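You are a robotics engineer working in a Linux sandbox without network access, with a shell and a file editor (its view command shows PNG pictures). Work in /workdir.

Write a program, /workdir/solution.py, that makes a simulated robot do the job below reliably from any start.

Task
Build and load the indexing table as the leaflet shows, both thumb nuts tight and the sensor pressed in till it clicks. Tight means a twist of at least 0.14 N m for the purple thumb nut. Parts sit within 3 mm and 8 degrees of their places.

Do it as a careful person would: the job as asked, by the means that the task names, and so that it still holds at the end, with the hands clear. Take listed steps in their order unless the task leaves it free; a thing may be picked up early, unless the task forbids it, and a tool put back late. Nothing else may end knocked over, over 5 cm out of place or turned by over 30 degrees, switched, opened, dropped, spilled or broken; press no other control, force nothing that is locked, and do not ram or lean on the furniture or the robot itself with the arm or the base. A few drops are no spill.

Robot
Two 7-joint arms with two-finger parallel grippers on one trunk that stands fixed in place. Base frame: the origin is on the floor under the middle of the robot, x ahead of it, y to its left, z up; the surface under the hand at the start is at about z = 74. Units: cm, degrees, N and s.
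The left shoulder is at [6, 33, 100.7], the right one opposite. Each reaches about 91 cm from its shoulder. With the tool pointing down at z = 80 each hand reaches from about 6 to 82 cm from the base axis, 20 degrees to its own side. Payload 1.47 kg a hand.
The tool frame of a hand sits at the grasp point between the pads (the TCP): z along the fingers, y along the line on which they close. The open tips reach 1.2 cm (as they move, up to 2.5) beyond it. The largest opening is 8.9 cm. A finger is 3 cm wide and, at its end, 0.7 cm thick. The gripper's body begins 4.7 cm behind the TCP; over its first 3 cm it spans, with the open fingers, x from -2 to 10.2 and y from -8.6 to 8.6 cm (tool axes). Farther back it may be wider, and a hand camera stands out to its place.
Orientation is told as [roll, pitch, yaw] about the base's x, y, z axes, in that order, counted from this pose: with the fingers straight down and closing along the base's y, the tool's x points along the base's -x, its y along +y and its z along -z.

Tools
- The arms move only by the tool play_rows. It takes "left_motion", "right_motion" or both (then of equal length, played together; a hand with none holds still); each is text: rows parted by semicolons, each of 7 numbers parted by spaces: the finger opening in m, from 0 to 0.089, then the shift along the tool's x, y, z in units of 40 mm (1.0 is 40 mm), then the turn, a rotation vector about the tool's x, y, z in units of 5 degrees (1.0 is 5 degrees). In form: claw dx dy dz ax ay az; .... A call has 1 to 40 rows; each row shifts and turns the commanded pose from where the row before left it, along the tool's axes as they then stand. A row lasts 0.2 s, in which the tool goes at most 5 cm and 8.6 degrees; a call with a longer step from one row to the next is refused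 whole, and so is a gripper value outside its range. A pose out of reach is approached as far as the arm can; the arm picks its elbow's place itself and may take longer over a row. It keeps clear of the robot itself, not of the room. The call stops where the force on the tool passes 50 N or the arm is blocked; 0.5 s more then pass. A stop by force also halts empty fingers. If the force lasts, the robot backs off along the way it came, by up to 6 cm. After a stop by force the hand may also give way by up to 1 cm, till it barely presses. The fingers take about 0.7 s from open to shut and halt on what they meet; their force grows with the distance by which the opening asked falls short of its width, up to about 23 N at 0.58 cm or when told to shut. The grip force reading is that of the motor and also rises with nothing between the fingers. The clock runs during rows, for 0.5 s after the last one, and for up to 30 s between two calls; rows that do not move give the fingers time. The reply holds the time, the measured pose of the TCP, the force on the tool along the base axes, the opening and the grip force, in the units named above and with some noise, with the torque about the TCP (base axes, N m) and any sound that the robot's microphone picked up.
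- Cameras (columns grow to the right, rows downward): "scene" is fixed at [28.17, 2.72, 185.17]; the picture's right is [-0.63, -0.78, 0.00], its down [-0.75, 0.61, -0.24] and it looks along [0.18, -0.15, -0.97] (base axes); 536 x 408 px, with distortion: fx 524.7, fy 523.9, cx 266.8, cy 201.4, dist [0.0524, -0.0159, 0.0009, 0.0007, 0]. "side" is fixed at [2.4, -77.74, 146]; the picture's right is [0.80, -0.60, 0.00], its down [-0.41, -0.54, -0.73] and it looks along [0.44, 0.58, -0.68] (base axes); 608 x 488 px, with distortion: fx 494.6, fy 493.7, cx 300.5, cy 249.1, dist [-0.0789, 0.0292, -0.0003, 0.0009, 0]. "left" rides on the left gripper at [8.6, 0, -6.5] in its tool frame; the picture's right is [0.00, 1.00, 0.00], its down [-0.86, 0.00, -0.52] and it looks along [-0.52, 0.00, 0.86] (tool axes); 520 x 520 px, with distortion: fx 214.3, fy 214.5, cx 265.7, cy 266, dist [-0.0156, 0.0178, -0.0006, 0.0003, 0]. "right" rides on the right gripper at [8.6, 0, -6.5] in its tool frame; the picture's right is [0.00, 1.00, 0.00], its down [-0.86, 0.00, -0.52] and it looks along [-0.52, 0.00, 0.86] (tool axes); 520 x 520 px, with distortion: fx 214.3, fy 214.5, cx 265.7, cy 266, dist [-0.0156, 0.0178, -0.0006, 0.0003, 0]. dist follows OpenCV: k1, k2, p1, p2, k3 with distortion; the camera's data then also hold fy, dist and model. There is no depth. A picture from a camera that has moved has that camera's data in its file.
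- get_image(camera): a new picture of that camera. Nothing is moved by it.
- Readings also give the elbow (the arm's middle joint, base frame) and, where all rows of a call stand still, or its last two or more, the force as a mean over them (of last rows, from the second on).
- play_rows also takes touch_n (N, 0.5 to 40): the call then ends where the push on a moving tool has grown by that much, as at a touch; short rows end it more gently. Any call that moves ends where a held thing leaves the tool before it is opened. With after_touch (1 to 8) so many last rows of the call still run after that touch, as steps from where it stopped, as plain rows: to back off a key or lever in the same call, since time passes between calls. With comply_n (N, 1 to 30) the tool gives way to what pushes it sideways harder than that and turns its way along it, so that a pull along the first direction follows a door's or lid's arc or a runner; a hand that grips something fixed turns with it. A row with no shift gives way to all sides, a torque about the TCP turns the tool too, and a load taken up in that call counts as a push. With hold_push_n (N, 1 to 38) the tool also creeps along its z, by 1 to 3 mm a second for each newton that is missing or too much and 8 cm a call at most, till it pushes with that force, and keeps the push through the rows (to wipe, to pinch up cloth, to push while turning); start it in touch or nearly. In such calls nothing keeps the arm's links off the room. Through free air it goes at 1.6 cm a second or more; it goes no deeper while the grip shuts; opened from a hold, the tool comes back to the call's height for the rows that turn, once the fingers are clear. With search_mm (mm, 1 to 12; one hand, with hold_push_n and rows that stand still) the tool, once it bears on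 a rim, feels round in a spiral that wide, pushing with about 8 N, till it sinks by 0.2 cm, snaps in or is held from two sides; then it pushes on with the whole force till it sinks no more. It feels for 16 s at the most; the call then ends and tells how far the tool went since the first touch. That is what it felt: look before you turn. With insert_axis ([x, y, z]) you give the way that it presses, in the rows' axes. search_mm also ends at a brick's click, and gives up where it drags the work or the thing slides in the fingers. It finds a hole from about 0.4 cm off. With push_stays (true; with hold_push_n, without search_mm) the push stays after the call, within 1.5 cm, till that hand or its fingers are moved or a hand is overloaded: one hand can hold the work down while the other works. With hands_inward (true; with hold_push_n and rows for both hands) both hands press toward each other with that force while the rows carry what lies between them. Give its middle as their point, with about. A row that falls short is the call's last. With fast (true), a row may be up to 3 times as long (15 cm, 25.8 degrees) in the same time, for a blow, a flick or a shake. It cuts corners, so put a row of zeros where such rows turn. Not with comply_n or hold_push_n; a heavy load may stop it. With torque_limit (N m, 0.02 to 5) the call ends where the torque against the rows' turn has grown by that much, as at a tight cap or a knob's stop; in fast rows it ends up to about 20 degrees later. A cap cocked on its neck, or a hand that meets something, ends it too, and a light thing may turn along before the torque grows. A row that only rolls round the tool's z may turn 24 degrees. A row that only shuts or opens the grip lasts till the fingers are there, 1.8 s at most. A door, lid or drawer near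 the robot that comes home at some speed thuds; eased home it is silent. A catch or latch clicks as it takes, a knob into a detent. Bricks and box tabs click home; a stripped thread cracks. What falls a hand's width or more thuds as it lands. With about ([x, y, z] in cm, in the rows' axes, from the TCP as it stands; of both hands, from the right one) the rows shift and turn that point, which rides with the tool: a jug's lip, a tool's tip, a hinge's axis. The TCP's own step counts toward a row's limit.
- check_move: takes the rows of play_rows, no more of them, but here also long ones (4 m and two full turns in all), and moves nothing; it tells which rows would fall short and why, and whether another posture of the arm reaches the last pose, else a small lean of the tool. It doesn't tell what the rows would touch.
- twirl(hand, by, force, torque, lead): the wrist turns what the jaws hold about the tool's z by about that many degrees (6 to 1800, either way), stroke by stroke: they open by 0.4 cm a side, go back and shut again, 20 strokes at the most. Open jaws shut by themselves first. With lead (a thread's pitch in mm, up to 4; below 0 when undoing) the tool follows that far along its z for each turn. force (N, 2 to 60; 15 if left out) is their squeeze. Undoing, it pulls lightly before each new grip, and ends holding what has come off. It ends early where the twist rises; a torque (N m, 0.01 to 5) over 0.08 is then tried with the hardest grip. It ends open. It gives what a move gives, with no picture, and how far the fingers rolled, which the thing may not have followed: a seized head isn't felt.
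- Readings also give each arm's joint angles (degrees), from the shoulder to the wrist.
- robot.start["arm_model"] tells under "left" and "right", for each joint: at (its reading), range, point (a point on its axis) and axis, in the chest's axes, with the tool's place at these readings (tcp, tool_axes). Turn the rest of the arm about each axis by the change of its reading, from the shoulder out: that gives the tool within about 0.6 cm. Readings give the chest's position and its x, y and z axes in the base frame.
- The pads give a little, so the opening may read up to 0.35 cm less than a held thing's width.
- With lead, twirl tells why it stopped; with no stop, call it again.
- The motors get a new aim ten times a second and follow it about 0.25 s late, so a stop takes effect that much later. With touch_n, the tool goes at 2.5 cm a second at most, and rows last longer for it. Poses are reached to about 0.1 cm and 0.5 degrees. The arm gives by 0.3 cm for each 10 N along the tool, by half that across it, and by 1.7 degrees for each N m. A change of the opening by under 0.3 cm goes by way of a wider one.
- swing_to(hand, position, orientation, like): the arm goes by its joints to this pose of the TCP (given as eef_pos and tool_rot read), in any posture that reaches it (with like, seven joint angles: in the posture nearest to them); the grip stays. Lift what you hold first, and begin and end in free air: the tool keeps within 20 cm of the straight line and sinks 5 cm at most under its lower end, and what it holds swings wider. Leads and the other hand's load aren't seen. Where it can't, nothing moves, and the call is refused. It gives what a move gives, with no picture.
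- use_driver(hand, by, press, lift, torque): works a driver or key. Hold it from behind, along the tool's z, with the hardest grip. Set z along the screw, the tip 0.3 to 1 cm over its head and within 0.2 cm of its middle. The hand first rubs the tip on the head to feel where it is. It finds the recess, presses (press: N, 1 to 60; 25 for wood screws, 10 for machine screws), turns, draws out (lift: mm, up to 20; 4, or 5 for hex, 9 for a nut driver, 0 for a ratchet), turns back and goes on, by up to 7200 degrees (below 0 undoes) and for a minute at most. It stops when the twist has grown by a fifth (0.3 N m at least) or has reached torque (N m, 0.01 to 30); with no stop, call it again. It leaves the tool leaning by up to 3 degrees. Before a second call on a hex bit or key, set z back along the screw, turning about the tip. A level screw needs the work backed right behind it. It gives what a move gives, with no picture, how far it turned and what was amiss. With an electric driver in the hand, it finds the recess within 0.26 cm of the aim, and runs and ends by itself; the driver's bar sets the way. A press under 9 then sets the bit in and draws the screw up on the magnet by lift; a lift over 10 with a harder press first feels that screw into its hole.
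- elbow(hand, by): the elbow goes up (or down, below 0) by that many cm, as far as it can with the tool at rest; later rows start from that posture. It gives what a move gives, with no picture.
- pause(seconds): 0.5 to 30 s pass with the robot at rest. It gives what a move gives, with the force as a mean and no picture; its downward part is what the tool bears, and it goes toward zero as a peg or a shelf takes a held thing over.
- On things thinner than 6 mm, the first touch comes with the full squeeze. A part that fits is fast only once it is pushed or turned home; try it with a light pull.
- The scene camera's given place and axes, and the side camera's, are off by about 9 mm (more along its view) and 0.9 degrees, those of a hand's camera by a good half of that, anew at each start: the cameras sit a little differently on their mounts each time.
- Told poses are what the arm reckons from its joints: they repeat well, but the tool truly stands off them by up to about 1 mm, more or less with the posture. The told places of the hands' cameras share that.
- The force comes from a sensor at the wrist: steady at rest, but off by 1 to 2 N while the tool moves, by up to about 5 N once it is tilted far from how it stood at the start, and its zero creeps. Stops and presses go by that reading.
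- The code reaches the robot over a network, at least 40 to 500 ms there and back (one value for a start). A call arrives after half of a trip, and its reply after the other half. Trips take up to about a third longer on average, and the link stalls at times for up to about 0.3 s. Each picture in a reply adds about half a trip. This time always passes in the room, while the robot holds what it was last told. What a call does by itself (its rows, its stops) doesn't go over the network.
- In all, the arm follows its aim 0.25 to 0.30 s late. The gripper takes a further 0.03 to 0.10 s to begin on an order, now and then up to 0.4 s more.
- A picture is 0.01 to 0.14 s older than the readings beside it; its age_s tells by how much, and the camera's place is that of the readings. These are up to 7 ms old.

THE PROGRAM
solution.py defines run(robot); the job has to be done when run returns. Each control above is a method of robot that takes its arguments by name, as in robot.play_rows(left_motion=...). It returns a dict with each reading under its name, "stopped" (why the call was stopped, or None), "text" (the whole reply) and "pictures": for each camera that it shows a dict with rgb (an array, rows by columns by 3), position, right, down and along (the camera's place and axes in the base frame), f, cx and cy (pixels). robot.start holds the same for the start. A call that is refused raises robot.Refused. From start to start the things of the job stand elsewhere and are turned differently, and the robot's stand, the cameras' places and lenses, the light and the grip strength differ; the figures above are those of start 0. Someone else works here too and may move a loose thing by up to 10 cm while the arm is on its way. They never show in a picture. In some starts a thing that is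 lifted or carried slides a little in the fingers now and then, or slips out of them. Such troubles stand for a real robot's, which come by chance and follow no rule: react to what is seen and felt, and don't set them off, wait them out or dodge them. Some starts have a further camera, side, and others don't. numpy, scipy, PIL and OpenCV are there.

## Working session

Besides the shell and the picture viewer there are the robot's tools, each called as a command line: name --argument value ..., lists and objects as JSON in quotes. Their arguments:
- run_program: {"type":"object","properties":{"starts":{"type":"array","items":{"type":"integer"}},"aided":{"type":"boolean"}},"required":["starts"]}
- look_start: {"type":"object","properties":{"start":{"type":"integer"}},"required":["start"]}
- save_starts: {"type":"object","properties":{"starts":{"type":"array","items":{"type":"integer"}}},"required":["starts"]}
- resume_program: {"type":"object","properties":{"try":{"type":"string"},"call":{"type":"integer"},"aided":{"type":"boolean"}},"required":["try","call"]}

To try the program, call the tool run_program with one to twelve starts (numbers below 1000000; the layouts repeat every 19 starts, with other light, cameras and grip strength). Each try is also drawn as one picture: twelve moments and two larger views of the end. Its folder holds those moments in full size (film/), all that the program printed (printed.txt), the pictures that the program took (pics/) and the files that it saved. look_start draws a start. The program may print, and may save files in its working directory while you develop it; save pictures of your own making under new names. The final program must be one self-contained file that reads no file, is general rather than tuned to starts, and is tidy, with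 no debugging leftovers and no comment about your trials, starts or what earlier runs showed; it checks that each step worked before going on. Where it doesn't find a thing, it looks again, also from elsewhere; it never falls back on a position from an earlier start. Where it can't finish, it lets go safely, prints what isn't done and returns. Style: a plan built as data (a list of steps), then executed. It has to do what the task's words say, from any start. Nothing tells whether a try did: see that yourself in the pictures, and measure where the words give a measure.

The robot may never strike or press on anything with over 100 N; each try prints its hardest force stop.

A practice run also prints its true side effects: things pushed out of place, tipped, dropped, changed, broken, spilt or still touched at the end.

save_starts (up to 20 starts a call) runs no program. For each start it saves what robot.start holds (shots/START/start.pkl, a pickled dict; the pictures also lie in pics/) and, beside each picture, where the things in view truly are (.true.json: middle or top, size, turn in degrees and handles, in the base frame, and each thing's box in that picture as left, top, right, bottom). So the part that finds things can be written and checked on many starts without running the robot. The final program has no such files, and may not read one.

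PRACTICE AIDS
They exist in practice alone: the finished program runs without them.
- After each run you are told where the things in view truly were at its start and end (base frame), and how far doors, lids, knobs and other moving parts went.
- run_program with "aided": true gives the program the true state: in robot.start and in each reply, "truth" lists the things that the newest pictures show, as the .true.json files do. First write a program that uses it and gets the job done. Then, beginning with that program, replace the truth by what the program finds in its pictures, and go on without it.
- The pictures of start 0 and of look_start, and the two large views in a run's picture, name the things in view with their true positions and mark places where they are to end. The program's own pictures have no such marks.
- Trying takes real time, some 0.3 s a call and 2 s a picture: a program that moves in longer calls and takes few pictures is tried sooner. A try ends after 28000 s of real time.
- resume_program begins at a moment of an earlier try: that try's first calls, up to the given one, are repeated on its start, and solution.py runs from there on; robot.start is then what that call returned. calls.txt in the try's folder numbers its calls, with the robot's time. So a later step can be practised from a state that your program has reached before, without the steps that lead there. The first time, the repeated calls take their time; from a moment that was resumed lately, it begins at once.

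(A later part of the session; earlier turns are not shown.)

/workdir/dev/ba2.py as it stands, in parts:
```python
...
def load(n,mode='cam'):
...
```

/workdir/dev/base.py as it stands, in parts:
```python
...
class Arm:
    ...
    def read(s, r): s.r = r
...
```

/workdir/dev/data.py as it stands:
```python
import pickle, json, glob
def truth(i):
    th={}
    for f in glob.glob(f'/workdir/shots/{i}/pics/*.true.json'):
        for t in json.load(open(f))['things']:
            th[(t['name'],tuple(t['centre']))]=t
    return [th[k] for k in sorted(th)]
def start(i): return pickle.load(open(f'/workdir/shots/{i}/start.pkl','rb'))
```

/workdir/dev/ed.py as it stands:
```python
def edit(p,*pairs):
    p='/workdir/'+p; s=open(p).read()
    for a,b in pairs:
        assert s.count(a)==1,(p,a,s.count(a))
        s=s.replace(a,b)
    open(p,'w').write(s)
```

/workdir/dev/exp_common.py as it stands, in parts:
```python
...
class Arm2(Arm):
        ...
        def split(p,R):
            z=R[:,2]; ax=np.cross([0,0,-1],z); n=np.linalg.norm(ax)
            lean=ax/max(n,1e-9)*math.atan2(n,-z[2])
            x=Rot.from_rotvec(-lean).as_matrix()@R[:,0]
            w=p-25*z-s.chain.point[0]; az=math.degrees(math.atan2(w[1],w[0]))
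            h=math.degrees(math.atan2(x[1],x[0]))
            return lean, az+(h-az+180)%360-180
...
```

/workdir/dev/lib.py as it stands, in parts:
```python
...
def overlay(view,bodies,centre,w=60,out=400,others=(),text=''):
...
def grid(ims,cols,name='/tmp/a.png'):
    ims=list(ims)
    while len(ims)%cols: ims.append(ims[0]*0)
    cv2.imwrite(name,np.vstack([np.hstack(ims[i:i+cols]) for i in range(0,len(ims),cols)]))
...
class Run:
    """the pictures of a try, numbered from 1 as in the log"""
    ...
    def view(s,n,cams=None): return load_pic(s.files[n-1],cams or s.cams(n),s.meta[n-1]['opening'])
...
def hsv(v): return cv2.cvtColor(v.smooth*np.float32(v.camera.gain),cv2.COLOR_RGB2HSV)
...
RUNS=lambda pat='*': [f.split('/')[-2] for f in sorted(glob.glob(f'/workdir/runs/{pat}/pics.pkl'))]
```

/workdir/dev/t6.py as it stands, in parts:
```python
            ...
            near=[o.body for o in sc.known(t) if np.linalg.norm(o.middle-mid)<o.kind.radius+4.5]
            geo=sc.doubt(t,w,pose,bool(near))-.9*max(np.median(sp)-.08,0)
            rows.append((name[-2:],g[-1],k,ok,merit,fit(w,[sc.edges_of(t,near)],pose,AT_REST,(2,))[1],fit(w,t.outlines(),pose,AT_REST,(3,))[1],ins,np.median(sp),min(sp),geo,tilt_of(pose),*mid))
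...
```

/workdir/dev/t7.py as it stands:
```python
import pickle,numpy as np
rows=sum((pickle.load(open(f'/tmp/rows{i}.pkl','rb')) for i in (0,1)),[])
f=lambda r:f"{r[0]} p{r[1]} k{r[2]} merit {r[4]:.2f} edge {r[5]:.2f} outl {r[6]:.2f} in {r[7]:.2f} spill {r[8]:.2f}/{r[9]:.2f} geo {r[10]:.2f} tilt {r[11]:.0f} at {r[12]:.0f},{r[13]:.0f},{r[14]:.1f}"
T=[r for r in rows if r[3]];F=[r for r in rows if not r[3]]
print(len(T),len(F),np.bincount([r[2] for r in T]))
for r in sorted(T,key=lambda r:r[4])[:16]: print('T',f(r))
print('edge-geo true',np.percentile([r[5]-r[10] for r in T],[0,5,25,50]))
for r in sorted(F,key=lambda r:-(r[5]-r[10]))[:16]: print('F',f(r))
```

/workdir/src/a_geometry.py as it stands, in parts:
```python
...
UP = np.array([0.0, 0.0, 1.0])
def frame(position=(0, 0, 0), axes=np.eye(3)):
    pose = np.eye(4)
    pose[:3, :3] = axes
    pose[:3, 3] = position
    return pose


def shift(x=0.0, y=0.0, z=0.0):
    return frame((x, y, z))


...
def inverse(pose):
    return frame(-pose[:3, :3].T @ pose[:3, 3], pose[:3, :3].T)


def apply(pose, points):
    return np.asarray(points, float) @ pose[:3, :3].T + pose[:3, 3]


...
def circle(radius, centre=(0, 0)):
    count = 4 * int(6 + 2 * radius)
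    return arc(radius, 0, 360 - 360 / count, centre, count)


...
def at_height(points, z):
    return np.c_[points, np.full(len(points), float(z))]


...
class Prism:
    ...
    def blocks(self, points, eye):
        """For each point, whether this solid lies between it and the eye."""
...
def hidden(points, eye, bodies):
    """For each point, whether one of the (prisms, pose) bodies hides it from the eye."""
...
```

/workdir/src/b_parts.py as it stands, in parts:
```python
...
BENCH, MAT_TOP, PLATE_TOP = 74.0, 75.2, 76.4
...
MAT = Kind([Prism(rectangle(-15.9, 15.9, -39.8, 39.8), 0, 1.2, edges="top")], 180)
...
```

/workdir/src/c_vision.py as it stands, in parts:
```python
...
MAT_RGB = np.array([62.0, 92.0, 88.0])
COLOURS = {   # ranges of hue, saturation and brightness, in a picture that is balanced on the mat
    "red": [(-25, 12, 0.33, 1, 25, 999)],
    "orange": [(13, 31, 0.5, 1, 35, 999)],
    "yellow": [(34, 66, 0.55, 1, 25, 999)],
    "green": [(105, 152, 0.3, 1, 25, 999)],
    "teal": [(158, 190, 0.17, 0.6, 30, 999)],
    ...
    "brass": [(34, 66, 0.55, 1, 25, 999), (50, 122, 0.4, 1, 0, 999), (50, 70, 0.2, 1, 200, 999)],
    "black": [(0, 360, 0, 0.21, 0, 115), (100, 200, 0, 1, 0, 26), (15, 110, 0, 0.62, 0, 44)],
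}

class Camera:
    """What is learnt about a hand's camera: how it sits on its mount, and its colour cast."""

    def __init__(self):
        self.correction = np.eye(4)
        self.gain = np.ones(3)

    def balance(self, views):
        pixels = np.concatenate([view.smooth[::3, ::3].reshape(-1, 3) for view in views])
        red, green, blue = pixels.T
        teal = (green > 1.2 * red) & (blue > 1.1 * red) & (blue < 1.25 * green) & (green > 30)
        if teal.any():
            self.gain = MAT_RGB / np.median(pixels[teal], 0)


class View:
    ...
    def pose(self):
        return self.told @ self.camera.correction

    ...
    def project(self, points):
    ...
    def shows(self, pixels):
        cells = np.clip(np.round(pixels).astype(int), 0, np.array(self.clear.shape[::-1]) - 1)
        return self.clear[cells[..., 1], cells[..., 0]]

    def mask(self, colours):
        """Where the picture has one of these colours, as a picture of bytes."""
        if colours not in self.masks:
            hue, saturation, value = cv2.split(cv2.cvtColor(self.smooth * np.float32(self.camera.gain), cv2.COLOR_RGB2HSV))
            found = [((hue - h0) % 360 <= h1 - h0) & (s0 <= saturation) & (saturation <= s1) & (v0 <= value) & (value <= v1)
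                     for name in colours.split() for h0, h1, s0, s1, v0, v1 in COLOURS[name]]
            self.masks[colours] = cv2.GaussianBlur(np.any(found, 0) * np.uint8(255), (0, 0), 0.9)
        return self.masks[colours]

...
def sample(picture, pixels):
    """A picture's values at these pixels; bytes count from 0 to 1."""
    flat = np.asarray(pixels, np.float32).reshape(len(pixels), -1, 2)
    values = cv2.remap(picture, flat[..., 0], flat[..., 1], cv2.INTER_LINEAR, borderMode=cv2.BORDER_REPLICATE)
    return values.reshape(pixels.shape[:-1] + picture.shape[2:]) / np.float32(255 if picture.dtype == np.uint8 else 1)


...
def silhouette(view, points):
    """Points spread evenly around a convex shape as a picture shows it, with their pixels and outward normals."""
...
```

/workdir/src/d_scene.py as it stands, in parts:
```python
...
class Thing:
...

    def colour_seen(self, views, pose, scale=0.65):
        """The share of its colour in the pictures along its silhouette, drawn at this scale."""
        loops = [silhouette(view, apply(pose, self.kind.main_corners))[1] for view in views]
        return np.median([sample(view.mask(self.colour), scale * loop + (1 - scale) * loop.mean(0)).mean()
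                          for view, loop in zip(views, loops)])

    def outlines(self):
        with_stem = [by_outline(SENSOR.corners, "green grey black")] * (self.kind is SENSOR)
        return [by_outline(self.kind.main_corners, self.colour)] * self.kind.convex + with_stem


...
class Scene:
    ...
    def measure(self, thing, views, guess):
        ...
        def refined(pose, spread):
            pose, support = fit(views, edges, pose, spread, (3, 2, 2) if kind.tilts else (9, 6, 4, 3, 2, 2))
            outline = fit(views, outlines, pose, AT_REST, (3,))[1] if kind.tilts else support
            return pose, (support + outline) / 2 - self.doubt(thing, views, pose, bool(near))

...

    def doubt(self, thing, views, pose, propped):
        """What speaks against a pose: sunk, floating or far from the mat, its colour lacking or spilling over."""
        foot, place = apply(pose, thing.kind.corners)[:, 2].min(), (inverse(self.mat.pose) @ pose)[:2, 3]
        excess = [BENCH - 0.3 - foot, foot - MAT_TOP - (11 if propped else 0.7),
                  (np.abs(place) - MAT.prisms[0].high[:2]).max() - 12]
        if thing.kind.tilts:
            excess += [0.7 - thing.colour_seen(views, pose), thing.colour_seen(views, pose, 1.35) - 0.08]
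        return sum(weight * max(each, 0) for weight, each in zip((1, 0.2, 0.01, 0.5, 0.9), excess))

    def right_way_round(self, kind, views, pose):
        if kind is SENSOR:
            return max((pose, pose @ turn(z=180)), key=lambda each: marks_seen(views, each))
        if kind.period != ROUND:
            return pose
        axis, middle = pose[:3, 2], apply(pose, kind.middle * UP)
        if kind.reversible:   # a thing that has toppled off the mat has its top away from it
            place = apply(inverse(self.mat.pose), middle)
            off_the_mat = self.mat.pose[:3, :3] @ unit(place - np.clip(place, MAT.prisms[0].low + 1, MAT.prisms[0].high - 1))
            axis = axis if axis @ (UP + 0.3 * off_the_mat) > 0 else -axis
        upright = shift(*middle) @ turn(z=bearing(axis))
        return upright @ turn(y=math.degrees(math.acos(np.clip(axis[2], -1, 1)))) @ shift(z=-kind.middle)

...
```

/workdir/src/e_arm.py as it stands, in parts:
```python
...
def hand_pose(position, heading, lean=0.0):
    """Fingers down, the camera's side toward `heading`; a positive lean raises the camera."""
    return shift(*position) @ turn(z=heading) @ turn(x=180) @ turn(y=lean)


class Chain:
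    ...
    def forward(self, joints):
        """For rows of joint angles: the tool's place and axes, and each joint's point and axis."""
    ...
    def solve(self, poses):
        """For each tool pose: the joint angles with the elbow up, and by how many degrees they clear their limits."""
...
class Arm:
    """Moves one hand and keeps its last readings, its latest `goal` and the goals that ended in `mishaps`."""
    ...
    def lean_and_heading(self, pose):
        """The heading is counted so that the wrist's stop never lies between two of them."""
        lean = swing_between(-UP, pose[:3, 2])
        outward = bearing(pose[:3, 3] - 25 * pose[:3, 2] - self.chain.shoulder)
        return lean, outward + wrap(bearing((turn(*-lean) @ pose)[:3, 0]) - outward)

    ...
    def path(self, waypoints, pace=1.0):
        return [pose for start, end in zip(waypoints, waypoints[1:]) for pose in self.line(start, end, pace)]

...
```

```bash
cd /workdir/dev && cat > t8.py <<'E'
from lib import *
rows=sum((pickle.load(open(f'/tmp/rows{i}.pkl','rb')) for i in (0,1)),[])
ims=[]
for name in RUNS('01[789]*'):
    T={r[1]:r for r in rows if r[3] and r[0]==name[-2:] and r[11]<5 and r[1]>14}
    if not T: continue
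    r=Run(name); out=[]
    for n,row in T.items():
        vals=[]
        for k in (n-2,n-1,n):
            v=r.view(k); c=np.array(row[12:15])
            if v.shows(v.project(c)):
                p=sample(hsv(v),v.project(c+at_height(circle(1.0),1.2))); vals.append(int(np.median(p[:,2])))
                if vals[-1]>75: ims.append((vals[-1],overlay(v,[],c,45,130,text=f'{name[-2:]} {vals[-1]}')))
        out.append('/'.join(map(str,sorted(vals))))
    print(name[-2:],' '.join(out))
grid([i for _,i in sorted(ims,key=lambda x:-x[0])[:36]],12)
E
python t8.py
```

```text
20 31/32/86 28/46/95
22 40/42/52 39/54/61 38/42/73
25 44/59/64 35/56 49/95 43/55/60 40/42/57
31 38/60 31/42 53/58 62/72 53/54/59 48/55/59 49/56 34/52/70
23 43/50 44/69 39/49/77 32/36/82 29/42/63 36/73 45/48/54 30/67/70
27 47/78 40/64/66 33/45 23/29/54 34/37/48 41/43/94
33 44/50/67 32/35/37 33/36 39/54/84
34 36/47/68 41/85 34/52/57 61/79 54/55/65 54/66/82 45/47/90
35 46/53/74 32/68/98 42/58/64 27/67/74
36 44/89 43/98 33/36 34/42/66 44/52/66 40/56/57 34/46/72
43 23/28/34 45/92 55/60/64 40/56/65 36/43 26/35/91 42/54/71 28/30/75
48 34/35/40 36/51/92 30/65 38/56/75
21 27/35/38 25/41 32/39 37/46/46
28 31/39 21/28/31 27/34/60 28/32/34
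32 54/72/76 54/60/75 50/58 39/44/64
37 25/26 27/31/37 32/36/43
44 44/48/55 46/68 35/63 57/59/72 53/56/66 40/50/77
46 43/47/59 45/54/80 39/52 27/32/34 28/31/34 27/32/49 39/45/53 36/37 35/49/82
52 44/58/63 30/30 51/56/62 34/36/37 31/34 27/48/52
53 34/50/80 74/93 56/86/98 40/67/77 76/95 38/49/68 34/53/65
55 47/51 47/79 40/47/76 24/49/58 35/52/53 35/65/72
```

View /tmp/a.png

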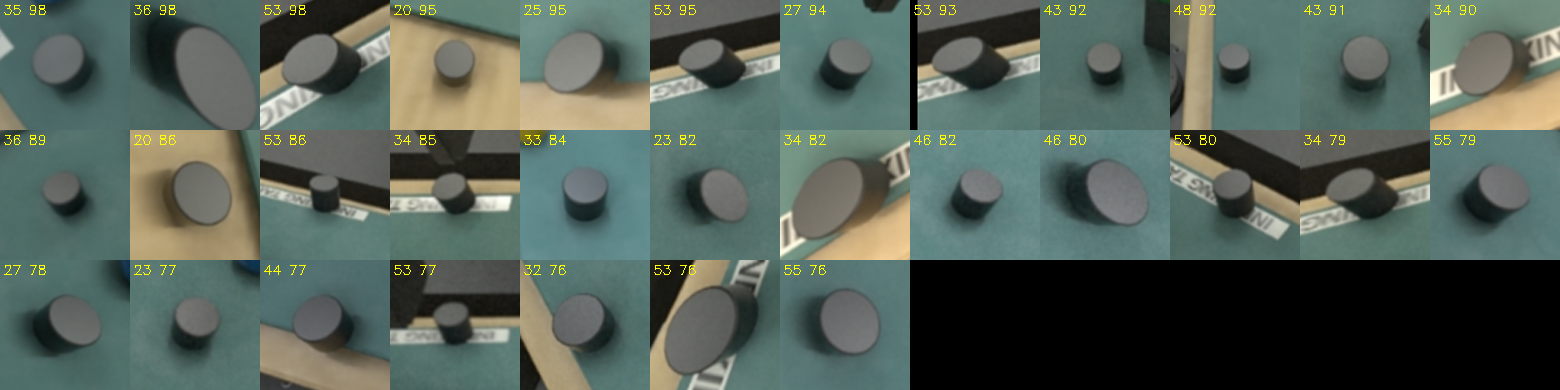

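```bash
cd /workdir && sed -n '1,30p;104,194p' src/a_geometry.py
```

```text
import math
from collections import namedtuple
from functools import cached_property, lru_cache
from itertools import chain, islice, product

import cv2
import numpy as np
from scipy.spatial.transform import Rotation

# ---------------------------------------------------------------- geometry (cm, degrees)

UP = np.array([0.0, 0.0, 1.0])


def frame(position=(0, 0, 0), axes=np.eye(3)):
    pose = np.eye(4)
    pose[:3, :3] = axes
    pose[:3, 3] = position
    return pose


def shift(x=0.0, y=0.0, z=0.0):
    return frame((x, y, z))


def turn(x=0.0, y=0.0, z=0.0):
    """The turn by this rotation vector, as a pose."""
    return frame(axes=cv2.Rodrigues(np.radians([x, y, z], dtype=float))[0])


class Box:
    """A block given as (x0, x1, y0, y1, z0, z1), grown by a margin."""

    def __init__(self, bounds, margin=0.0):
        self.low, self.high = np.array(bounds[::2]) - margin, np.array(bounds[1::2]) + margin
        self.corners = lattice(*zip(self.low, self.high))

    def skin(self, spacing):
        points = lattice(*(spaced(low, high, spacing) for low, high in zip(self.low, self.high)))
        return points[((points == self.low) | (points == self.high)).any(1)]


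class Prism:
    """An outline with holes, drawn up from z0 to z1. `edges` names those that show in pictures."""

    def __init__(self, outline, z0, z1, holes=(), edges="top bottom sides", bevel=0.0):
        self.outline, self.z0, self.z1, self.holes = outline, z0, z1, list(holes)
        self.edges = edges.split()
        self.corners = np.r_[at_height(outline, z0), at_height(outline, z1)]
        self.low, self.high = self.corners.min(0), self.corners.max(0)
        self.size = np.linalg.norm(self.high - self.low)
        self.cell = max(0.03, self.size / 500)
        cells = np.ceil((self.high - self.low)[1::-1] / self.cell).astype(int) + 1
        self.solid = cv2.erode(self.drawn(cells, self.low[:2], self.cell), np.ones((3, 3)), borderValue=0) > 0
        self.rim_points, self.rim_tangents = self._rims(bevel)

    def drawn(self, cells, origin, cell, pose=np.eye(4)):
        """The prism from above, as a picture."""
        picture = np.zeros(cells, np.uint8)
        for loop, value in [(self.outline, 1)] + [(hole, 0) for hole in self.holes]:
            pixels = (apply(pose, at_height(loop, 0))[:, :2] - origin) / cell
            cv2.fillPoly(picture, [np.round(pixels * 16).astype(np.int32)], value, shift=4)
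        return picture

    def _rims(self, bevel):
        rim = self.outline - bevel * unit(self.outline - self.outline.mean(0))
        loops = [(loop, self.z1 - bevel) for loop in [rim] + self.holes if "top" in self.edges]
        loops += [(rim, self.z0 + bevel)] * ("bottom" in self.edges)
        points, tangents = [np.zeros((0, 3))], [np.zeros((0, 3))]
        for loop, z in loops:
            loop = at_height(loop, z)
            for start, end in zip(loop, np.roll(loop, -1, 0)):
                count = math.ceil(np.linalg.norm(end - start) / max(0.45, self.size / 50))
                points.append(start + np.outer((np.arange(count) + 0.5) / count, end - start))
                tangents.append(np.tile(unit(end - start), (count, 1)))
        return np.concatenate(points), np.concatenate(tangents)

    @cached_property
    def skin(self):
        """Points that cover the surface densely."""
        stride = max(int(0.1 / self.cell), 1)
        face = np.argwhere(self.solid[::stride, ::stride])[:, ::-1] * stride * self.cell + self.low[:2]
        rim = np.concatenate([spaced(*ends, 0.1) for ends in zip(self.outline, np.roll(self.outline, -1, 0))])
        walls = [at_height(rim, z) for z in spaced(self.z0, self.z1, 0.1)]
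        return np.concatenate([at_height(face, self.z0), at_height(face, self.z1), *walls])

    def edge_samples(self, eye):
        """Points and directions along the rims, and along the sides' outline as seen from the eye."""
        if "sides" not in self.edges:
            return self.rim_points, self.rim_tangents
        step, sight = np.roll(self.outline, -1, 0) - self.outline, eye[:2] - self.outline
        facing = step[:, 1] * sight[:, 0] > step[:, 0] * sight[:, 1]
        feet = self.outline[facing != np.roll(facing, 1)]
        heights = np.arange(self.z0 + 0.2, self.z1 - 0.1, 0.3)
        sides = np.c_[np.repeat(feet, len(heights), 0), np.tile(heights, len(feet))]
        return np.r_[self.rim_points, sides], np.r_[self.rim_tangents, np.tile(UP, (len(sides), 1))]

    def blocks(self, points, eye):
        """For each point, whether this solid lies between it and the eye."""
        sight = eye - points + 1e-9
        first, second = (self.low + 0.02 - points) / sight, (self.high - 0.02 - points) / sight
        enter = np.maximum(np.minimum(first, second).max(1), 0.3 / np.linalg.norm(sight, axis=1))
        leave = np.minimum(np.maximum(first, second).min(1), 1)
        blocked = enter < leave
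        if blocked.any():
            share = enter[blocked, None] + (leave - enter)[blocked, None] * np.linspace(0, 1, 12)
            path = points[blocked, None, :2] + share[..., None] * sight[blocked, None, :2]
            cells = np.round((path - self.low[:2]) / self.cell).astype(int)
            blocked[blocked] = self.solid[cells[..., 1], cells[..., 0]].any(1)
        return blocked


def hidden(points, eye, bodies):
    """For each point, whether one of the (prisms, pose) bodies hides it from the eye."""
    result = np.zeros(len(points), bool)
    for prisms, pose in bodies:
        back = inverse(pose)
        local, local_eye = apply(back, points), apply(back, eye)
        for prism in prisms:
            result |= prism.blocks(local, local_eye)
    return result
```

```bash
cd /workdir/dev && cat > e1.py <<'E'
from ed import edit
edit('src/a_geometry.py',
('''            result |= prism.blocks(local, local_eye)
    return result
''','''            result |= prism.blocks(local, local_eye)
    return result


def buried(points, bodies):
    """For each point, whether it lies inside one of the bodies."""
    return hidden(points - 0.35 * UP, points, bodies)
'''))
edit('src/c_vision.py',
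('''COLOURS = {   # ranges of hue, saturation and brightness, in a picture that is balanced on the mat''',
 '''COLOURS = {   # ranges of hue, saturation and brightness in a picture balanced on the mat; a weight may follow'''),
('''"black": [(0, 360, 0, 0.21, 0, 115), ''','''"black": [(0, 360, 0, 0.21, 0, 70), (0, 360, 0, 0.21, 70, 110, 0.4), '''),
('''            hue, saturation, value = cv2.split(cv2.cvtColor(self.smooth * np.float32(self.camera.gain), cv2.COLOR_RGB2HSV))
            found = [((hue - h0) % 360 <= h1 - h0) & (s0 <= saturation) & (saturation <= s1) & (v0 <= value) & (value <= v1)
                     for name in colours.split() for h0, h1, s0, s1, v0, v1 in COLOURS[name]]
            self.masks[colours] = cv2.GaussianBlur(np.any(found, 0) * np.uint8(255), (0, 0), 0.9)
''','''            planes = cv2.split(cv2.cvtColor(self.smooth * np.float32(self.camera.gain), cv2.COLOR_RGB2HSV))
            found = [within(*planes, *shade) for name in colours.split() for shade in COLOURS[name]]
            self.masks[colours] = cv2.GaussianBlur(np.max(found, 0), (0, 0), 0.9)
'''),
('''class Camera:''','''def within(hue, saturation, value, h0, h1, s0, s1, v0, v1, weight=1.0):
    inside = ((hue - h0) % 360 <= h1 - h0) & (s0 <= saturation) & (saturation <= s1) & (v0 <= value) & (value <= v1)
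    return inside * np.uint8(255 * weight)


class Camera:'''))
s=open('../src/d_scene.py').read()
def between(a,b): return s[s.index(a):s.index(b)]
edit('src/d_scene.py',
('self.doubt(thing, views, pose, bool(near))','self.doubt(thing, views, pose, near)'),
(between('    def doubt','    def right_way_round'),'''    def doubt(self, thing, views, pose, near):
        """What speaks against a pose: sunk, floating, far off, inside a neighbour, its colour lacking or spilling over."""
        corners, place = apply(pose, thing.kind.corners), (inverse(self.mat.pose) @ pose)[:2, 3]
        foot = corners[:, 2].min()
        excess = [BENCH - 0.3 - foot, foot - MAT_TOP - (11 if near else 0.7), (np.abs(place) - MAT.prisms[0].high[:2]).max() - 12]
        if thing.kind.tilts:
            excess += [buried(0.7 * corners + 0.3 * corners.mean(0), near).mean() - 0.1,
                       0.7 - thing.colour_seen(views, pose), thing.colour_seen(views, pose, 1.35, 25) - 0.08]
        return sum(weight * max(each, 0) for weight, each in zip((1, 0.2, 0.01, 0.5, 0.5, 0.9), excess))

'''),
(between('    def colour_seen','    def outlines'),'''    def colour_seen(self, views, pose, scale=0.65, percentile=50):
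        """The share of its colour along its silhouette, drawn at this scale, as a percentile over the views."""
        loops = [silhouette(view, apply(pose, self.kind.main_corners))[1] for view in views]
        return np.percentile([sample(view.mask(self.colour), scale * loop + (1 - scale) * loop.mean(0)).mean()
                              for view, loop in zip(views, loops)], percentile)

'''))
s=open('t6.py').read()
s=s.replace("sc.doubt(t,w,pose,bool(near))-.9*max(np.median(sp)-.08,0)","sc.doubt(t,w,pose,near)-.9*max(np.percentile(sp,25)-.08,0)")
open('t6.py','w').write(s)
s=open('t7.py').read()
s=s.replace("key=lambda r:-(r[5]-r[10])","key=lambda r:-r[4]")
open('t7.py','w').write(s)
E
python e1.py; rm /tmp/rows*; export OMP_NUM_THREADS=1 OPENBLAS_NUM_THREADS=1; (timeout 560 python t6.py 0 > /tmp/o0 & timeout 560 python t6.py 1 > /tmp/o1; wait; cat /tmp/o0 /tmp/o1 | grep -v done); python t7.py
```

```text
182 1125 [120  12  12   8   7   7  10   6]
T 44 p133 k6 merit 0.26 edge 0.32 outl 0.24 in 0.79 spill 0.14/0.06 geo 0.00 tilt 57 at 23,-40,77.2
T 27 p105 k4 merit 0.30 edge 0.25 outl 0.33 in 0.92 spill 0.01/0.00 geo 0.00 tilt 58 at 50,-33,77.1
T 53 p14 k0 merit 0.34 edge 0.82 outl 0.47 in 0.99 spill 0.44/0.38 geo 0.00 tilt 0 at 24,-1,76.4
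T 34 p14 k6 merit 0.34 edge 0.78 outl 0.50 in 1.00 spill 0.44/0.36 geo 0.00 tilt 0 at 24,-1,76.4
T 34 p14 k0 merit 0.35 edge 0.77 outl 0.50 in 1.00 spill 0.44/0.36 geo 0.00 tilt 0 at 24,-1,76.4
T 28 p116 k0 merit 0.36 edge 0.84 outl 0.51 in 1.00 spill 0.45/0.43 geo 0.00 tilt 0 at 23,-21,76.4
T 34 p57 k4 merit 0.37 edge 0.84 outl 0.47 in 1.00 spill 0.41/0.39 geo 0.00 tilt 0 at 24,-1,76.4
T 34 p57 k0 merit 0.37 edge 0.84 outl 0.48 in 1.00 spill 0.41/0.39 geo 0.00 tilt 0 at 24,-1,76.4
T 28 p57 k0 merit 0.40 edge 0.69 outl 0.47 in 1.00 spill 0.45/0.11 geo 0.00 tilt 0 at 23,-21,76.4
T 53 p87 k0 merit 0.42 edge 0.81 outl 0.46 in 0.66 spill 0.34/0.26 geo 0.02 tilt 0 at 24,-1,76.4
T 28 p25 k0 merit 0.42 edge 0.67 outl 0.47 in 1.00 spill 0.31/0.18 geo 0.00 tilt 0 at 23,-21,76.4
T 34 p78 k0 merit 0.43 edge 0.80 outl 0.48 in 0.87 spill 0.36/0.28 geo 0.00 tilt 0 at 24,-1,76.4
T 28 p125 k0 merit 0.44 edge 0.72 outl 0.51 in 1.00 spill 0.42/0.12 geo 0.00 tilt 0 at 23,-21,76.4
T 53 p28 k0 merit 0.45 edge 0.88 outl 0.51 in 0.80 spill 0.38/0.34 geo 0.00 tilt 0 at 24,-1,76.4
T 53 p28 k2 merit 0.45 edge 0.88 outl 0.51 in 0.80 spill 0.38/0.34 geo 0.00 tilt 0 at 24,-1,76.4
T 28 p87 k0 merit 0.51 edge 0.68 outl 0.52 in 1.00 spill 0.29/0.08 geo 0.00 tilt 0 at 23,-21,76.4
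edge-geo true [0.25471285 0.63815019 0.71999528 0.78554054]
F 46 p104 k2 merit 0.46 edge 0.56 outl 0.53 in 0.59 spill 0.01/0.00 geo 0.09 tilt 67 at 57,-7,77.2
F 31 p80 k2 merit 0.45 edge 0.62 outl 0.69 in 0.73 spill 0.21/0.20 geo 0.06 tilt 61 at 47,-0,77.4
F 28 p25 k7 merit 0.44 edge 0.56 outl 0.52 in 0.82 spill 0.21/0.04 geo 0.07 tilt 87 at 42,-5,77.2
F 49 p116 k1 merit 0.44 edge 0.51 outl 0.39 in 0.85 spill 0.17/0.08 geo 0.00 tilt 88 at 56,-19,75.7
F 27 p113 k2 merit 0.41 edge 0.52 outl 0.55 in 0.70 spill 0.09/0.04 geo 0.12 tilt 68 at 57,-7,77.0
F 48 p24 k7 merit 0.41 edge 0.50 outl 0.51 in 0.68 spill 0.10/0.07 geo 0.08 tilt 87 at 52,4,77.1
F 31 p24 k4 merit 0.40 edge 0.42 outl 0.48 in 0.80 spill 0.12/0.08 geo 0.04 tilt 69 at 47,-0,77.1
F 34 p24 k6 merit 0.39 edge 0.41 outl 0.38 in 0.82 spill 0.09/0.09 geo 0.00 tilt 0 at 42,5,77.6
F 44 p133 k1 merit 0.38 edge 0.49 outl 0.34 in 0.80 spill 0.14/0.12 geo 0.00 tilt 90 at 32,-20,76.2
F 46 p97 k6 merit 0.38 edge 0.37 outl 0.40 in 0.96 spill 0.06/0.00 geo 0.00 tilt 25 at 49,-33,75.8
F 22 p72 k5 merit 0.38 edge 0.52 outl 0.56 in 0.51 spill 0.25/0.05 geo 0.09 tilt 83 at 62,5,77.4
F 37 p17 k1 merit 0.37 edge 0.41 outl 0.30 in 0.64 spill 0.08/0.08 geo 0.03 tilt 49 at 75,-20,76.7
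F 25 p24 k0 merit 0.37 edge 0.47 outl 0.53 in 0.64 spill 0.11/0.08 geo 0.12 tilt 88 at 42,-5,77.1
F 43 p83 k1 merit 0.35 edge 0.30 outl 0.47 in 0.93 spill 0.21/0.03 geo 0.00 tilt 64 at 43,-18,76.0
F 20 p28 k0 merit 0.35 edge 0.52 outl 0.37 in 0.51 spill 0.10/0.05 geo 0.09 tilt 61 at 64,-15,77.3
F 27 p232 k5 merit 0.35 edge 0.31 outl 0.36 in 0.77 spill 0.24/0.04 geo 0.45 tilt 90 at 38,-24,76.7
```

```bash
cd /workdir/dev && python - <<'E'
import glob,re,numpy as np
rows=[]
for f in sorted(glob.glob('/workdir/runs/01[89]*/log.txt')):
    step=None
    for l in open(f):
        m=re.search(r'===== (.*) \d+$',l)
        if m: step=m[1]; continue
        m=re.search(r'p(\d+)\] find (.*?) \[(.*?)\] (.*)',l)
        if m and m[2]==step and m[3] and 'NO' not in m[4]: rows.append((max(eval('['+m[3]+']')),f[14:25],m[1],step,m[4][:40]))
print(len(rows)); [print(r) for r in sorted(rows)[:22]]
E
```

```text
358
(0.43, '018_start36', '165', 'cup at the back', '[50.87  3.74 82.48] 3.66 116.07 3.32')
(0.44, '019_start28', '122', 'black slug', '[ 22.9  -21.27  76.4 ] 0.0 170.82 1.59')
(0.48, '019_start53', '139', 'black slug', '[23.69 -0.81 76.4 ] 0.0 143.0 1.78')
(0.53, '018_start34', '133', 'black slug', '[23.6  -0.75 76.4 ] 0.0 60.89 1.74')
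(0.55, '018_start34', '227', 'yellow slug', '[46.61 -2.84 83.79] 2.75 47.03 3.07')
(0.55, '018_start34', '260', 'yellow slug', '[46.54 -2.96 83.8 ] 3.21 50.09 2.5')
(0.56, '018_start34', '150', 'yellow slug', '[46.71 -2.91 83.82] 3.88 43.41 2.45')
(0.56, '018_start34', '194', 'yellow slug', '[46.56 -2.89 83.8 ] 5.49 35.12 2.17')
(0.56, '018_start34', '238', 'yellow slug', '[46.6  -2.92 83.82] 4.53 35.44 2.85')
(0.56, '018_start34', '249', 'yellow slug', '[46.59 -2.96 83.81] 5.73 29.82 2.51')
(0.56, '019_start21', '25', 'bush on the tall spindle', '[ 47.2  -13.86  77.2 ] 0.0 89.09 1.97')
(0.58, '018_start27', '249', 'yellow slug', '[ 48.5  -10.42  83.85] 6.2 2.65 2.33')
(0.58, '018_start27', '260', 'yellow slug', '[ 48.56 -10.35  83.78] 4.61 103.41 1.93')
(0.59, '018_start34', '172', 'yellow slug', '[46.65 -2.96 83.87] 7.19 -7.73 1.19')
(0.59, '018_start34', '205', 'yellow slug', '[46.65 -2.82 83.86] 5.07 -35.24 2.32')
(0.59, '019_start55', '129', 'sensor', '[ 44.87 -46.99  75.17] 90.14 -88.29 4.09')
(0.6, '018_start27', '282', 'yellow slug', '[ 48.6  -10.43  83.77] 3.09 104.78 2.08')
(0.6, '018_start27', '337', 'yellow slug', '[ 48.63 -10.32  83.81] 3.98 97.46 2.22')
(0.6, '018_start48', '29', 'bush on the tall spindle', '[49.81  0.02 77.2 ] 0.0 76.03 1.43')
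(0.6, '018_start49', '143', 'sensor', '[ 62.63 -19.49  75.58] 90.57 84.94 1.86')
(0.61, '018_start27', '326', 'yellow slug', '[ 48.66 -10.36  83.76] 3.07 104.84 1.37')
(0.61, '018_start34', '161', 'yellow slug', '[46.61 -2.99 83.86] 7.29 -12.19 1.83')
```

```bash
cd /workdir/dev && awk '$2>1335' ../runs/019_start37/calls.txt | awk '{printf "%s:%s:%s ",$1,$2,substr($4,1,4)}' | cut -c1-900; echo; python - <<'E'
from lib import *
r=Run('019_start37')
for n in range(131,143):
    m=r.meta[n-1]; print(n,m['arm'],m['tag'],m['aim'][:3,3],m['aim'][:3,2],m['joints'])
E
ls ../runs/019_start37/film
```

```text
423:1336.9:play 424:1338.4:play 425:1338.5:get_ 426:1344.5:play 427:1349.3:play 428:1352.8:play 429:1353.0:get_ 430:1354.8:play 431:1358.9:play 432:1367.8:play 433:1371.5:play 434:1375.0:play 435:1380.5:play 436:1381.8:play 437:1384.6:play 438:1387.8:play 439:1387.9:get_ 440:1392.2:play 441:1392.4:get_ 442:1396.7:play 443:1396.8:get_ 444:1400.9:play 445:1401.0:get_ 446:1404.7:play 447:1404.8:get_ 448:1412.8:play 449:1412.9:get_ 450:1422.6:play 451:1426.1:play 452:1426.3:get_ 453:1427.9:play 454:1431.4:play 455:1432.9:play 456:1433.0:get_ 457:1439.0:play 458:1448.4:play 459:1450.7:play 460:1454.4:play 461:1459.7:play 462:1461.4:play 463:1464.1:play 464:1466.2:play 

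131 right look_at [ 31.4  -40.84  95.55] [ 0.  0. -1.] [-29.3 -42.7  10.5 154.1   7.7  68.2  87.4]
132 right take [ 33.69 -37.32  86.93] [-0.27 -0.01 -0.96] [ -4.3 -16.5  -2.7 149.2  -3.6  62.5  -8.3]
133 right take [ 33.69 -37.38  82.96] [-0.25 -0.02 -0.97] [ -4.3 -11.7  -2.6 152.6  -4.4  53.5  -7.9]
134 right bring [36.13 -3.06 87.31] [-0.26  0.04 -0.97] [ 14.2   6.4  25.8 125.4  10.   59.1  43.6]
135 right look_at [40.13 13.98 95.52] [ 0. -0. -1.] [  21.7   27.1   40.8   89.8  -18.7   70.  -113.6]
136 right look_at [46.82 11.89 95.52] [-0. -0. -1.] [ 30.   29.5  23.7  81.5 -12.1  71.7 -34.6]
137 right look_at [36.05  5.32 95.52] [ 0.  0. -1.] [ 35.3   4.   17.  114.5  -1.3  61.6  53.1]
138 right look_at [29.08 14.1  88.87] [-0.  0. -1.] [ 44.   16.1  21.4 111.2  -7.1  54.   69.1]
139 right look_at [25.27  6.51 88.82] [ 0.  0. -1.] [ 45.9   0.2  18.2 130.6  -0.2  49.2 124.6]
140 right look_at [32.99 14.06 88.83] [-0. -0. -1.] [  27.6   22.3   36.6  106.3  -15.8   56.7 -108.7]
141 right take [32.85 14.27 82.59] [ 0.5  -0.05 -0.87] [ 44.3  24.4  27.  115.9 -56.9  49.1 -70.3]
142 right take [32.72 14.06 78.49] [ 0.49 -0.04 -0.87] [ 45.6  29.   24.7 116.3 -62.4  46.  -64.5]
00_0s.png
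01_49s.png
02_81s.png
03_156s.png
04_235s.png
05_305s.png
06_424s.png
07_583s.png
08_861s.png
09_1183s.png
10_1317s.png
11_1466s.png
```

View /workdir/runs/019_start37/film.png

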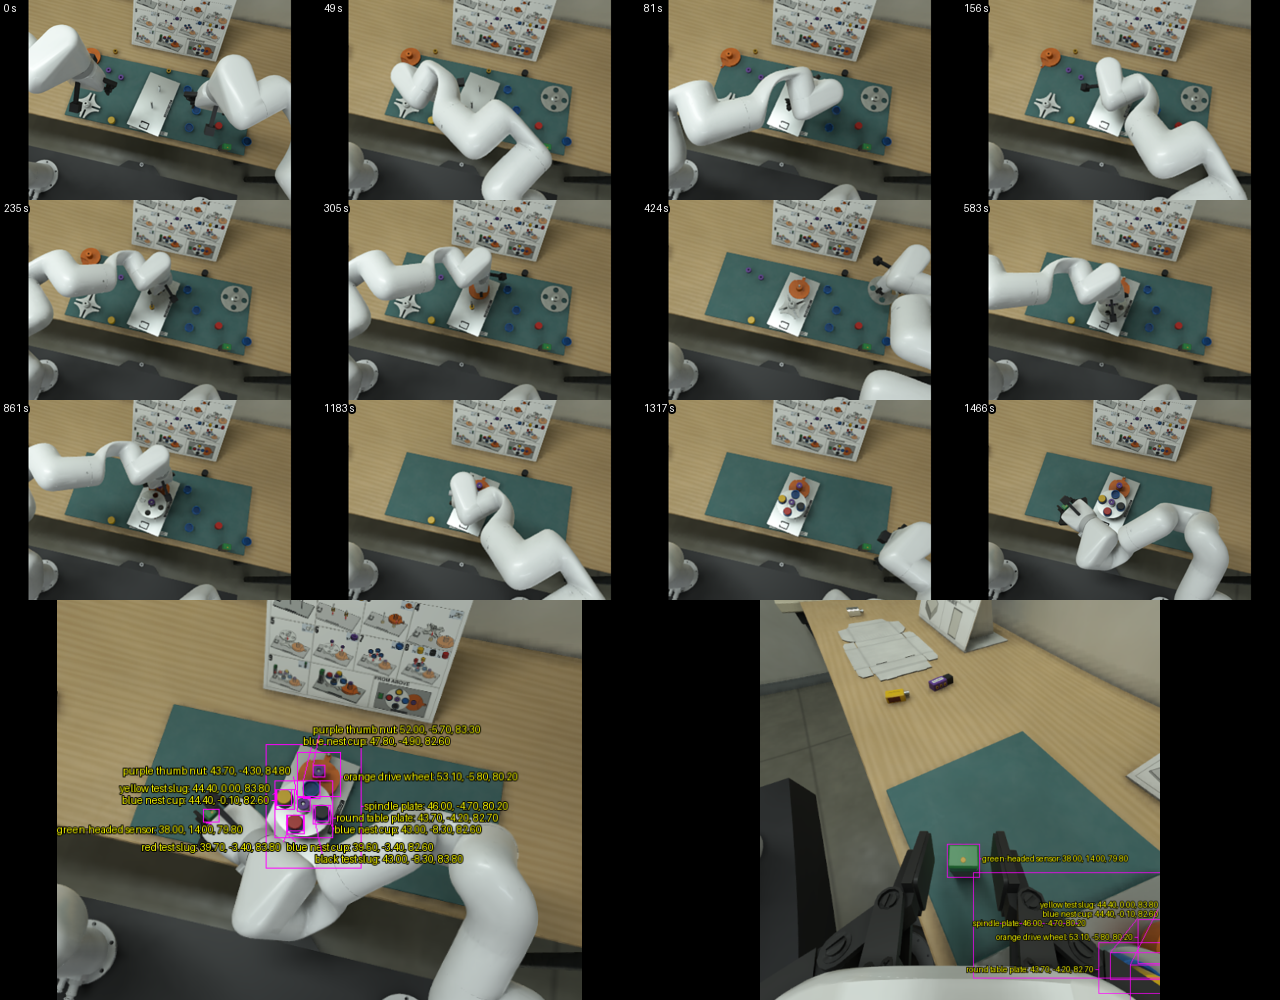

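```bash
cd /workdir/dev && cat > t9.py <<'E'
from lib import *
from data import start
class R: pass
rb=R(); rb.start=start(18); arm=Arm(rb,'right')
j=np.array([[169.7,-55.7,-101.4,144.7,29.,-55.9,-67.1]]); p,a,pts,_=arm.chain.forward(j); pose=frame(p[0],a[0])
print(pose,pts[0],arm.chain.limits.T,arm.chain.solve(pose))
Arm.pose=property(lambda s:pose)
print(arm.lean_and_heading(pose))
for dz in (-6,-3,0,3,6,10): print(dz,*arm.chain.solve(shift(z=dz)@pose))
up=hand_pose(pose[:3,3]+UP,arm.lean_and_heading(pose)[1])
js,room=arm.chain.solve(np.array(arm.path([pose,up]))); print(np.c_[js,room])
E
python t9.py
```

```text
[[ 0.25  0.87  0.43 37.17]
 [ 0.43 -0.5   0.75 12.1 ]
 [ 0.87 -0.   -0.5  89.16]
 [ 0.    0.    0.    1.  ]] [[  6.02 -33.   100.73]
 [  6.02 -33.   100.73]
 [ 29.84 -37.32 117.24]
 [ 31.34 -32.36 116.38]
 [ 19.69  -4.23  98.88]
 [ 19.69  -4.23  98.88]
 [ 30.68   0.83  96.6 ]] [[-175. -116. -175.   -3. -175.  -95. -175.]
 [ 175.  118.  175.  181.  175.  178.  175.]] (array([[ 50.66,  19.64,   0.  , 147.74, -11.07, -47.8 ,   3.11]]), array([33.26]))
(array([ 52.21, -30.01,   0.  ]), 59.78302711745889)
-6 [[ 51.21  32.55   0.   144.34  -9.18 -57.15   0.91]] [36.66]
-3 [[ 50.98  26.06   0.   146.33  -9.96 -52.71   1.85]] [34.67]
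0 [[ 50.66  19.64   0.   147.74 -11.07 -47.8    3.11]] [33.26]
3 [[ 50.23  13.42   0.   148.54 -12.71 -42.52   4.84]] [32.46]
6 [[ 49.61   7.54   0.   148.67 -15.22 -36.99   7.34]] [32.33]
10 [[ 48.24   0.49   0.   147.64 -21.22 -29.51  13.05]] [33.36]
[[ 50.48  16.59   0.   147.41 -12.31 -40.79   4.38  33.59]
 [ 49.67  11.7    0.   145.33 -17.71 -26.73   9.38  35.67]
 [ 44.78   9.74   0.   137.86 -51.03 -13.01  39.07  43.14]
 [ 58.32   6.72   0.   136.99  25.45   2.32 -26.56  44.01]
 [ 55.55   6.82   0.   132.25   8.28  14.38 -11.75  48.75]
 [ 55.07   8.51   0.   125.64   3.72  26.63  -7.73  50.32]
 [ 55.08  11.46   0.   118.13   1.67  38.57  -5.88  46.56]
 [ 55.23  15.49   0.   109.81   0.5   50.25  -4.83  42.41]
 [ 55.34  17.87   0.   105.36   0.08  56.03  -4.47  40.18]
 [ 55.36  18.37   0.   104.44   0.01  57.19  -4.41  39.72]]
```

```bash
cd /workdir/dev && python - <<'E'
from lib import *
rows=[]
for name in RUNS('01[5789]*'):
    r=Run(name)
    rows+=[(m['joints'][5],abs(m['joints'][2]),name[-2:],i+1,m['tag'],m['step'],m['joints']) for i,m in enumerate(r.meta) if 'joints' in m]
print(len(rows))
for x in sorted(rows,key=lambda x:x[0])[:10]: print(*x[2:])
print()
for x in sorted(rows,key=lambda x:-x[1])[:10]: print(*x[2:])
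E
grep -h "move .*RELAY" ../runs/01[89]*/log.txt | cut -d' ' -f3- | cut -c1-110; cat t2.py | head -50
```

```text
4462
33 19 take bush on the tall spindle [ 27.9  35.3 -14.  117.2 -15.5  -0.5  30.9]
52 27 take bush on the short spindle [ 26.9  35.  -13.4 117.3 -19.2  -0.2  34.3]
33 18 take bush on the tall spindle [ 25.8  29.6 -11.4 117.6 -15.2   4.9  29.5]
52 26 take bush on the short spindle [ 26.1  28.9 -12.  118.3 -19.2   5.   33.5]
29 47 take bush on the short spindle [  48.3  -45.5 -104.8  147.2   14.3    8.2  -94.7]
30 61 take bush on the tall spindle [-22.6  -1.1 -21.6 152.7 -38.5  16.   67.9]
23 19 take bush on the tall spindle [ 22.9  27.6 -10.1 121.6  -0.6  16.6  19.4]
30 53 take bush on the tall spindle [  35.9  -14.6  -87.9  152.8   42.6   17.5 -102.4]
49 145 take sensor [ 26.4  26.3 -10.9 123.   -0.6  17.7  23.3]
30 57 take bush on the tall spindle [  37.2   -6.6  -82.3  151.4  -50.    20.6 -103.1]

30 41 take bush on the tall spindle [  67.2  -31.2 -117.3  123.6  -16.6   64.1 -137.4]
20 147 bring sensor [-75.4 -24.  112.  116.8  26.7  56.7 114.7]
20 148 attempt sensor [-74.1 -24.7 110.6 116.8  27.5  57.1 114.2]
29 29 take bush on the short spindle [ 102.1  -83.6 -110.2   53.   -26.2  116.1 -124.4]
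29 47 take bush on the short spindle [  48.3  -45.5 -104.8  147.2   14.3    8.2  -94.7]
29 36 look_at bush on the short spindle [  39.8   48.8 -102.1  125.1   49.6   75.6   85.1]
29 54 look_at bush on the short spindle [  95.3  -49.5 -100.1   95.5  -49.7   78.6  -97.9]
30 45 take bush on the tall spindle [  44.3  -33.   -93.5  142.4  -49.6   46.2 -111.4]
30 40 look_at bush on the tall spindle [  69.1  -31.7  -92.1  117.7  -35.1   65.9 -108.9]
25 103 take cup by the label [  33.8  -14.6  -91.8  154.4  -31.6   29.1 -110.4]
move red slug right RELAY 9.07 pitch 60 leans 28 30 gaps 0.9 0.9 lift -0.0 held [-1.04 -0.    2.57] 1.24
move bush on the tall spindle right RELAY 16.39 pitch 120 leans 30 30 gaps 0.9 0.9 lift -0.0 held [-1.69 -0.  
move bush on the tall spindle right RELAY 10.64 pitch 75 leans 14 45 gaps 0.9 0.9 lift -0.0 held [ 1.27 -0.   
move sensor right RELAY 9.49 pitch 45 leans 4 45 gaps 0.9 0.9 lift -0.0 held [ 3.39 -0.    4.94] 3.61
move nut on the short spindle right RELAY 19.85 pitch 105 leans 22 15 gaps 0.6 0.9 lift -0.0 held [ 1.93 -0.  
move nut on the short spindle right RELAY 10.91 pitch 75 leans 15 45 gaps 0.9 0.9 lift 0.1 held [-1.43 -0.    
move bush on the short spindle right RELAY 14.75 pitch 105 leans 16 15 gaps 0.9 0.9 lift -0.0 held [ 1.27 -0. 
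move bush on the short spindle right RELAY 10.65 pitch 75 leans 15 45 gaps 0.9 0.9 lift -0.0 held [-1.27 -0.  
move sensor right RELAY 10.81 pitch 60 leans 30 60 gaps 0.9 0.9 lift -0.0 held [-4.16 -0.    4.82] 2.72
move nut on the short spindle left RELAY 10.24 pitch 60 leans 12 30 gaps 0.6 0.9 lift 0.09 held [-1.83 -0.    
move black slug right RELAY 9.0 pitch 60 leans 29 30 gaps 0.9 0.9 lift -0.0 held [-1.04 -0.    2.42] 0.99
move sensor right RELAY 13.91 pitch 105 leans 14 15 gaps 0.9 0.9 lift -0.0 held [-4.64 -0.    0.45] 2.84
move sensor right RELAY 10.47 pitch 45 leans 45 45 gaps 0.9 0.9 lift -0.0 held [ 3.39 -0.    5.69] 3.05
move nut on the short spindle left RELAY 6.56 pitch 0 leans 0 0 gaps 0.9 0.9 lift -0.0 held [-1.  -0.   2.8] 0
move sensor right RELAY 12.6 pitch 60 leans 30 60 gaps 0.9 0.9 lift -0.0 held [-4.16 -0.    4.82] 5.54
move nut on the tall spindle right RELAY 9.16 pitch 30 leans 30 15 gaps 0.6 0.9 lift -0.0 held [ 1.48 -0.    2
move nut on the short spindle right RELAY 15.67 pitch 105 leans 13 15 gaps 0.6 0.9 lift 0.02 held [-1.93 -0.  
move nut on the short spindle right RELAY 10.9 pitch 75 leans 14 45 gaps 0.9 0.9 lift 0.1 held [-1.43 -0.    2
move bush on the short spindle right RELAY 17.3 pitch 120 leans 30 30 gaps 0.9 0.9 lift -0.0 held [-1.69 -0.  
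move bush on the short spindle right RELAY 11.19 pitch 75 leans 15 45 gaps 0.9 0.9 lift 0.34 held [ 0.77 -0.  
move sensor right RELAY 9.7 pitch 45 leans 5 45 gaps 0.9 0.9 lift -0.0 held [ 3.39 -0.    4.94] 3.7
move bush on the short spindle right RELAY 11.81 pitch 75 leans 15 45 gaps 0.9 0.9 lift 0.44 held [-0.77 -0.  
move nut on the short spindle right RELAY 21.18 pitch 105 leans 22 15 gaps 0.6 0.9 lift -0.0 held [ 1.93 -0.  
move nut on the short spindle left RELAY 10.62 pitch 60 leans 28 30 gaps 0.9 0.9 lift 0.07 held [-0.83 -0.    
move sensor right RELAY 10.8 pitch 60 leans 30 60 gaps 0.9 0.9 lift -0.0 held [-4.16 -0.    4.82] 3.04
from lib import *
import data
class R: pass
for n in map(int,sys.argv[1:]):
    S=pickle.load(open(f'/workdir/runs/007_start{n}/shots.pkl','rb'))
    r=R(); r.start=data.start(n); job=Job(r); sc=job.scene
    cams={a.name:a.camera for a in job.arms}
    W={tag:[View(s,cams[s['arm']],s['width']) for s in S if s['tag']==tag] for tag in('survey','calib')}
    for c in cams.values(): c.balance([v for v in W['survey'] if v.camera is c])
    T=data.truth(n)
    t0=time.time(); sc.find_mat(W['survey']); sc.find_leaflet(W['survey'])
    sc.plate.place=levelled(next(sc.guesses(sc.plate,Chart(W['survey'],WORKSPACE,.5))),PLATE)
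    V=W['survey']+W['calib']; sc.calibrate_on_plate(V)
    sc.find_mat(V); sc.find_leaflet(V); sc.review(Chart(V,WORKSPACE)); sc.calibrate_on_parts(V)
    print('survey',time.time()-t0)
    for a in job.arms: a.aim=a.ready
    for step in PLAN:
        th=sc.things[step.name]
        for it in range(4):
            t0=time.time()
            rel=Relief(sc.obstacles(th))
            m=plan_move(th,seat_target(step.kind,job.seat(step),step.entry),rel,sorted(job.arms,key=lambda a:a is not job.arm))
            if not m: print(step.name,'NO MOVE'); break
            t1=time.time()
            print(step.name,th.middle,round(tilt_of(th.pose)),m.arm.name,'final' if m.final else 'RELAY',round(m.cost,2),'pitch',round(180-tilt_of(m.grasp)),'leans',round(180-tilt_of(m.pick.tool)),round(180-tilt_of(m.place.tool)),m.pick.gap,m.place.gap,round(m.place.lift,2),inverse(m.grasp)[:3,3],round(t1-t0,1),end=' ')
            job.arm=m.arm
            try:
                vp=viewpoint(m.arm,th.middle,rel,[],[],19,m.arm.lean_and_heading(m.arm.aim)[1],0)
                for e in (vp,backed_off(m.pick.tool,4),backed_off(m.place.tool,4)):
                    w=route(m.arm,e,rel,finger_skin(4,0)); m.arm.aim=e; print(len(w),end=' ')
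            except Trouble as e: print(e)
            print(round(time.time()-t1,1))
            if m.final: break
            th.place=m.place.tool@inverse(m.grasp)
            if tilt_of(th.pose)<40: th.place=levelled(th.pose,th.kind)
        th.base,th.place=sc.things[step.onto],shift(*step.place)
```

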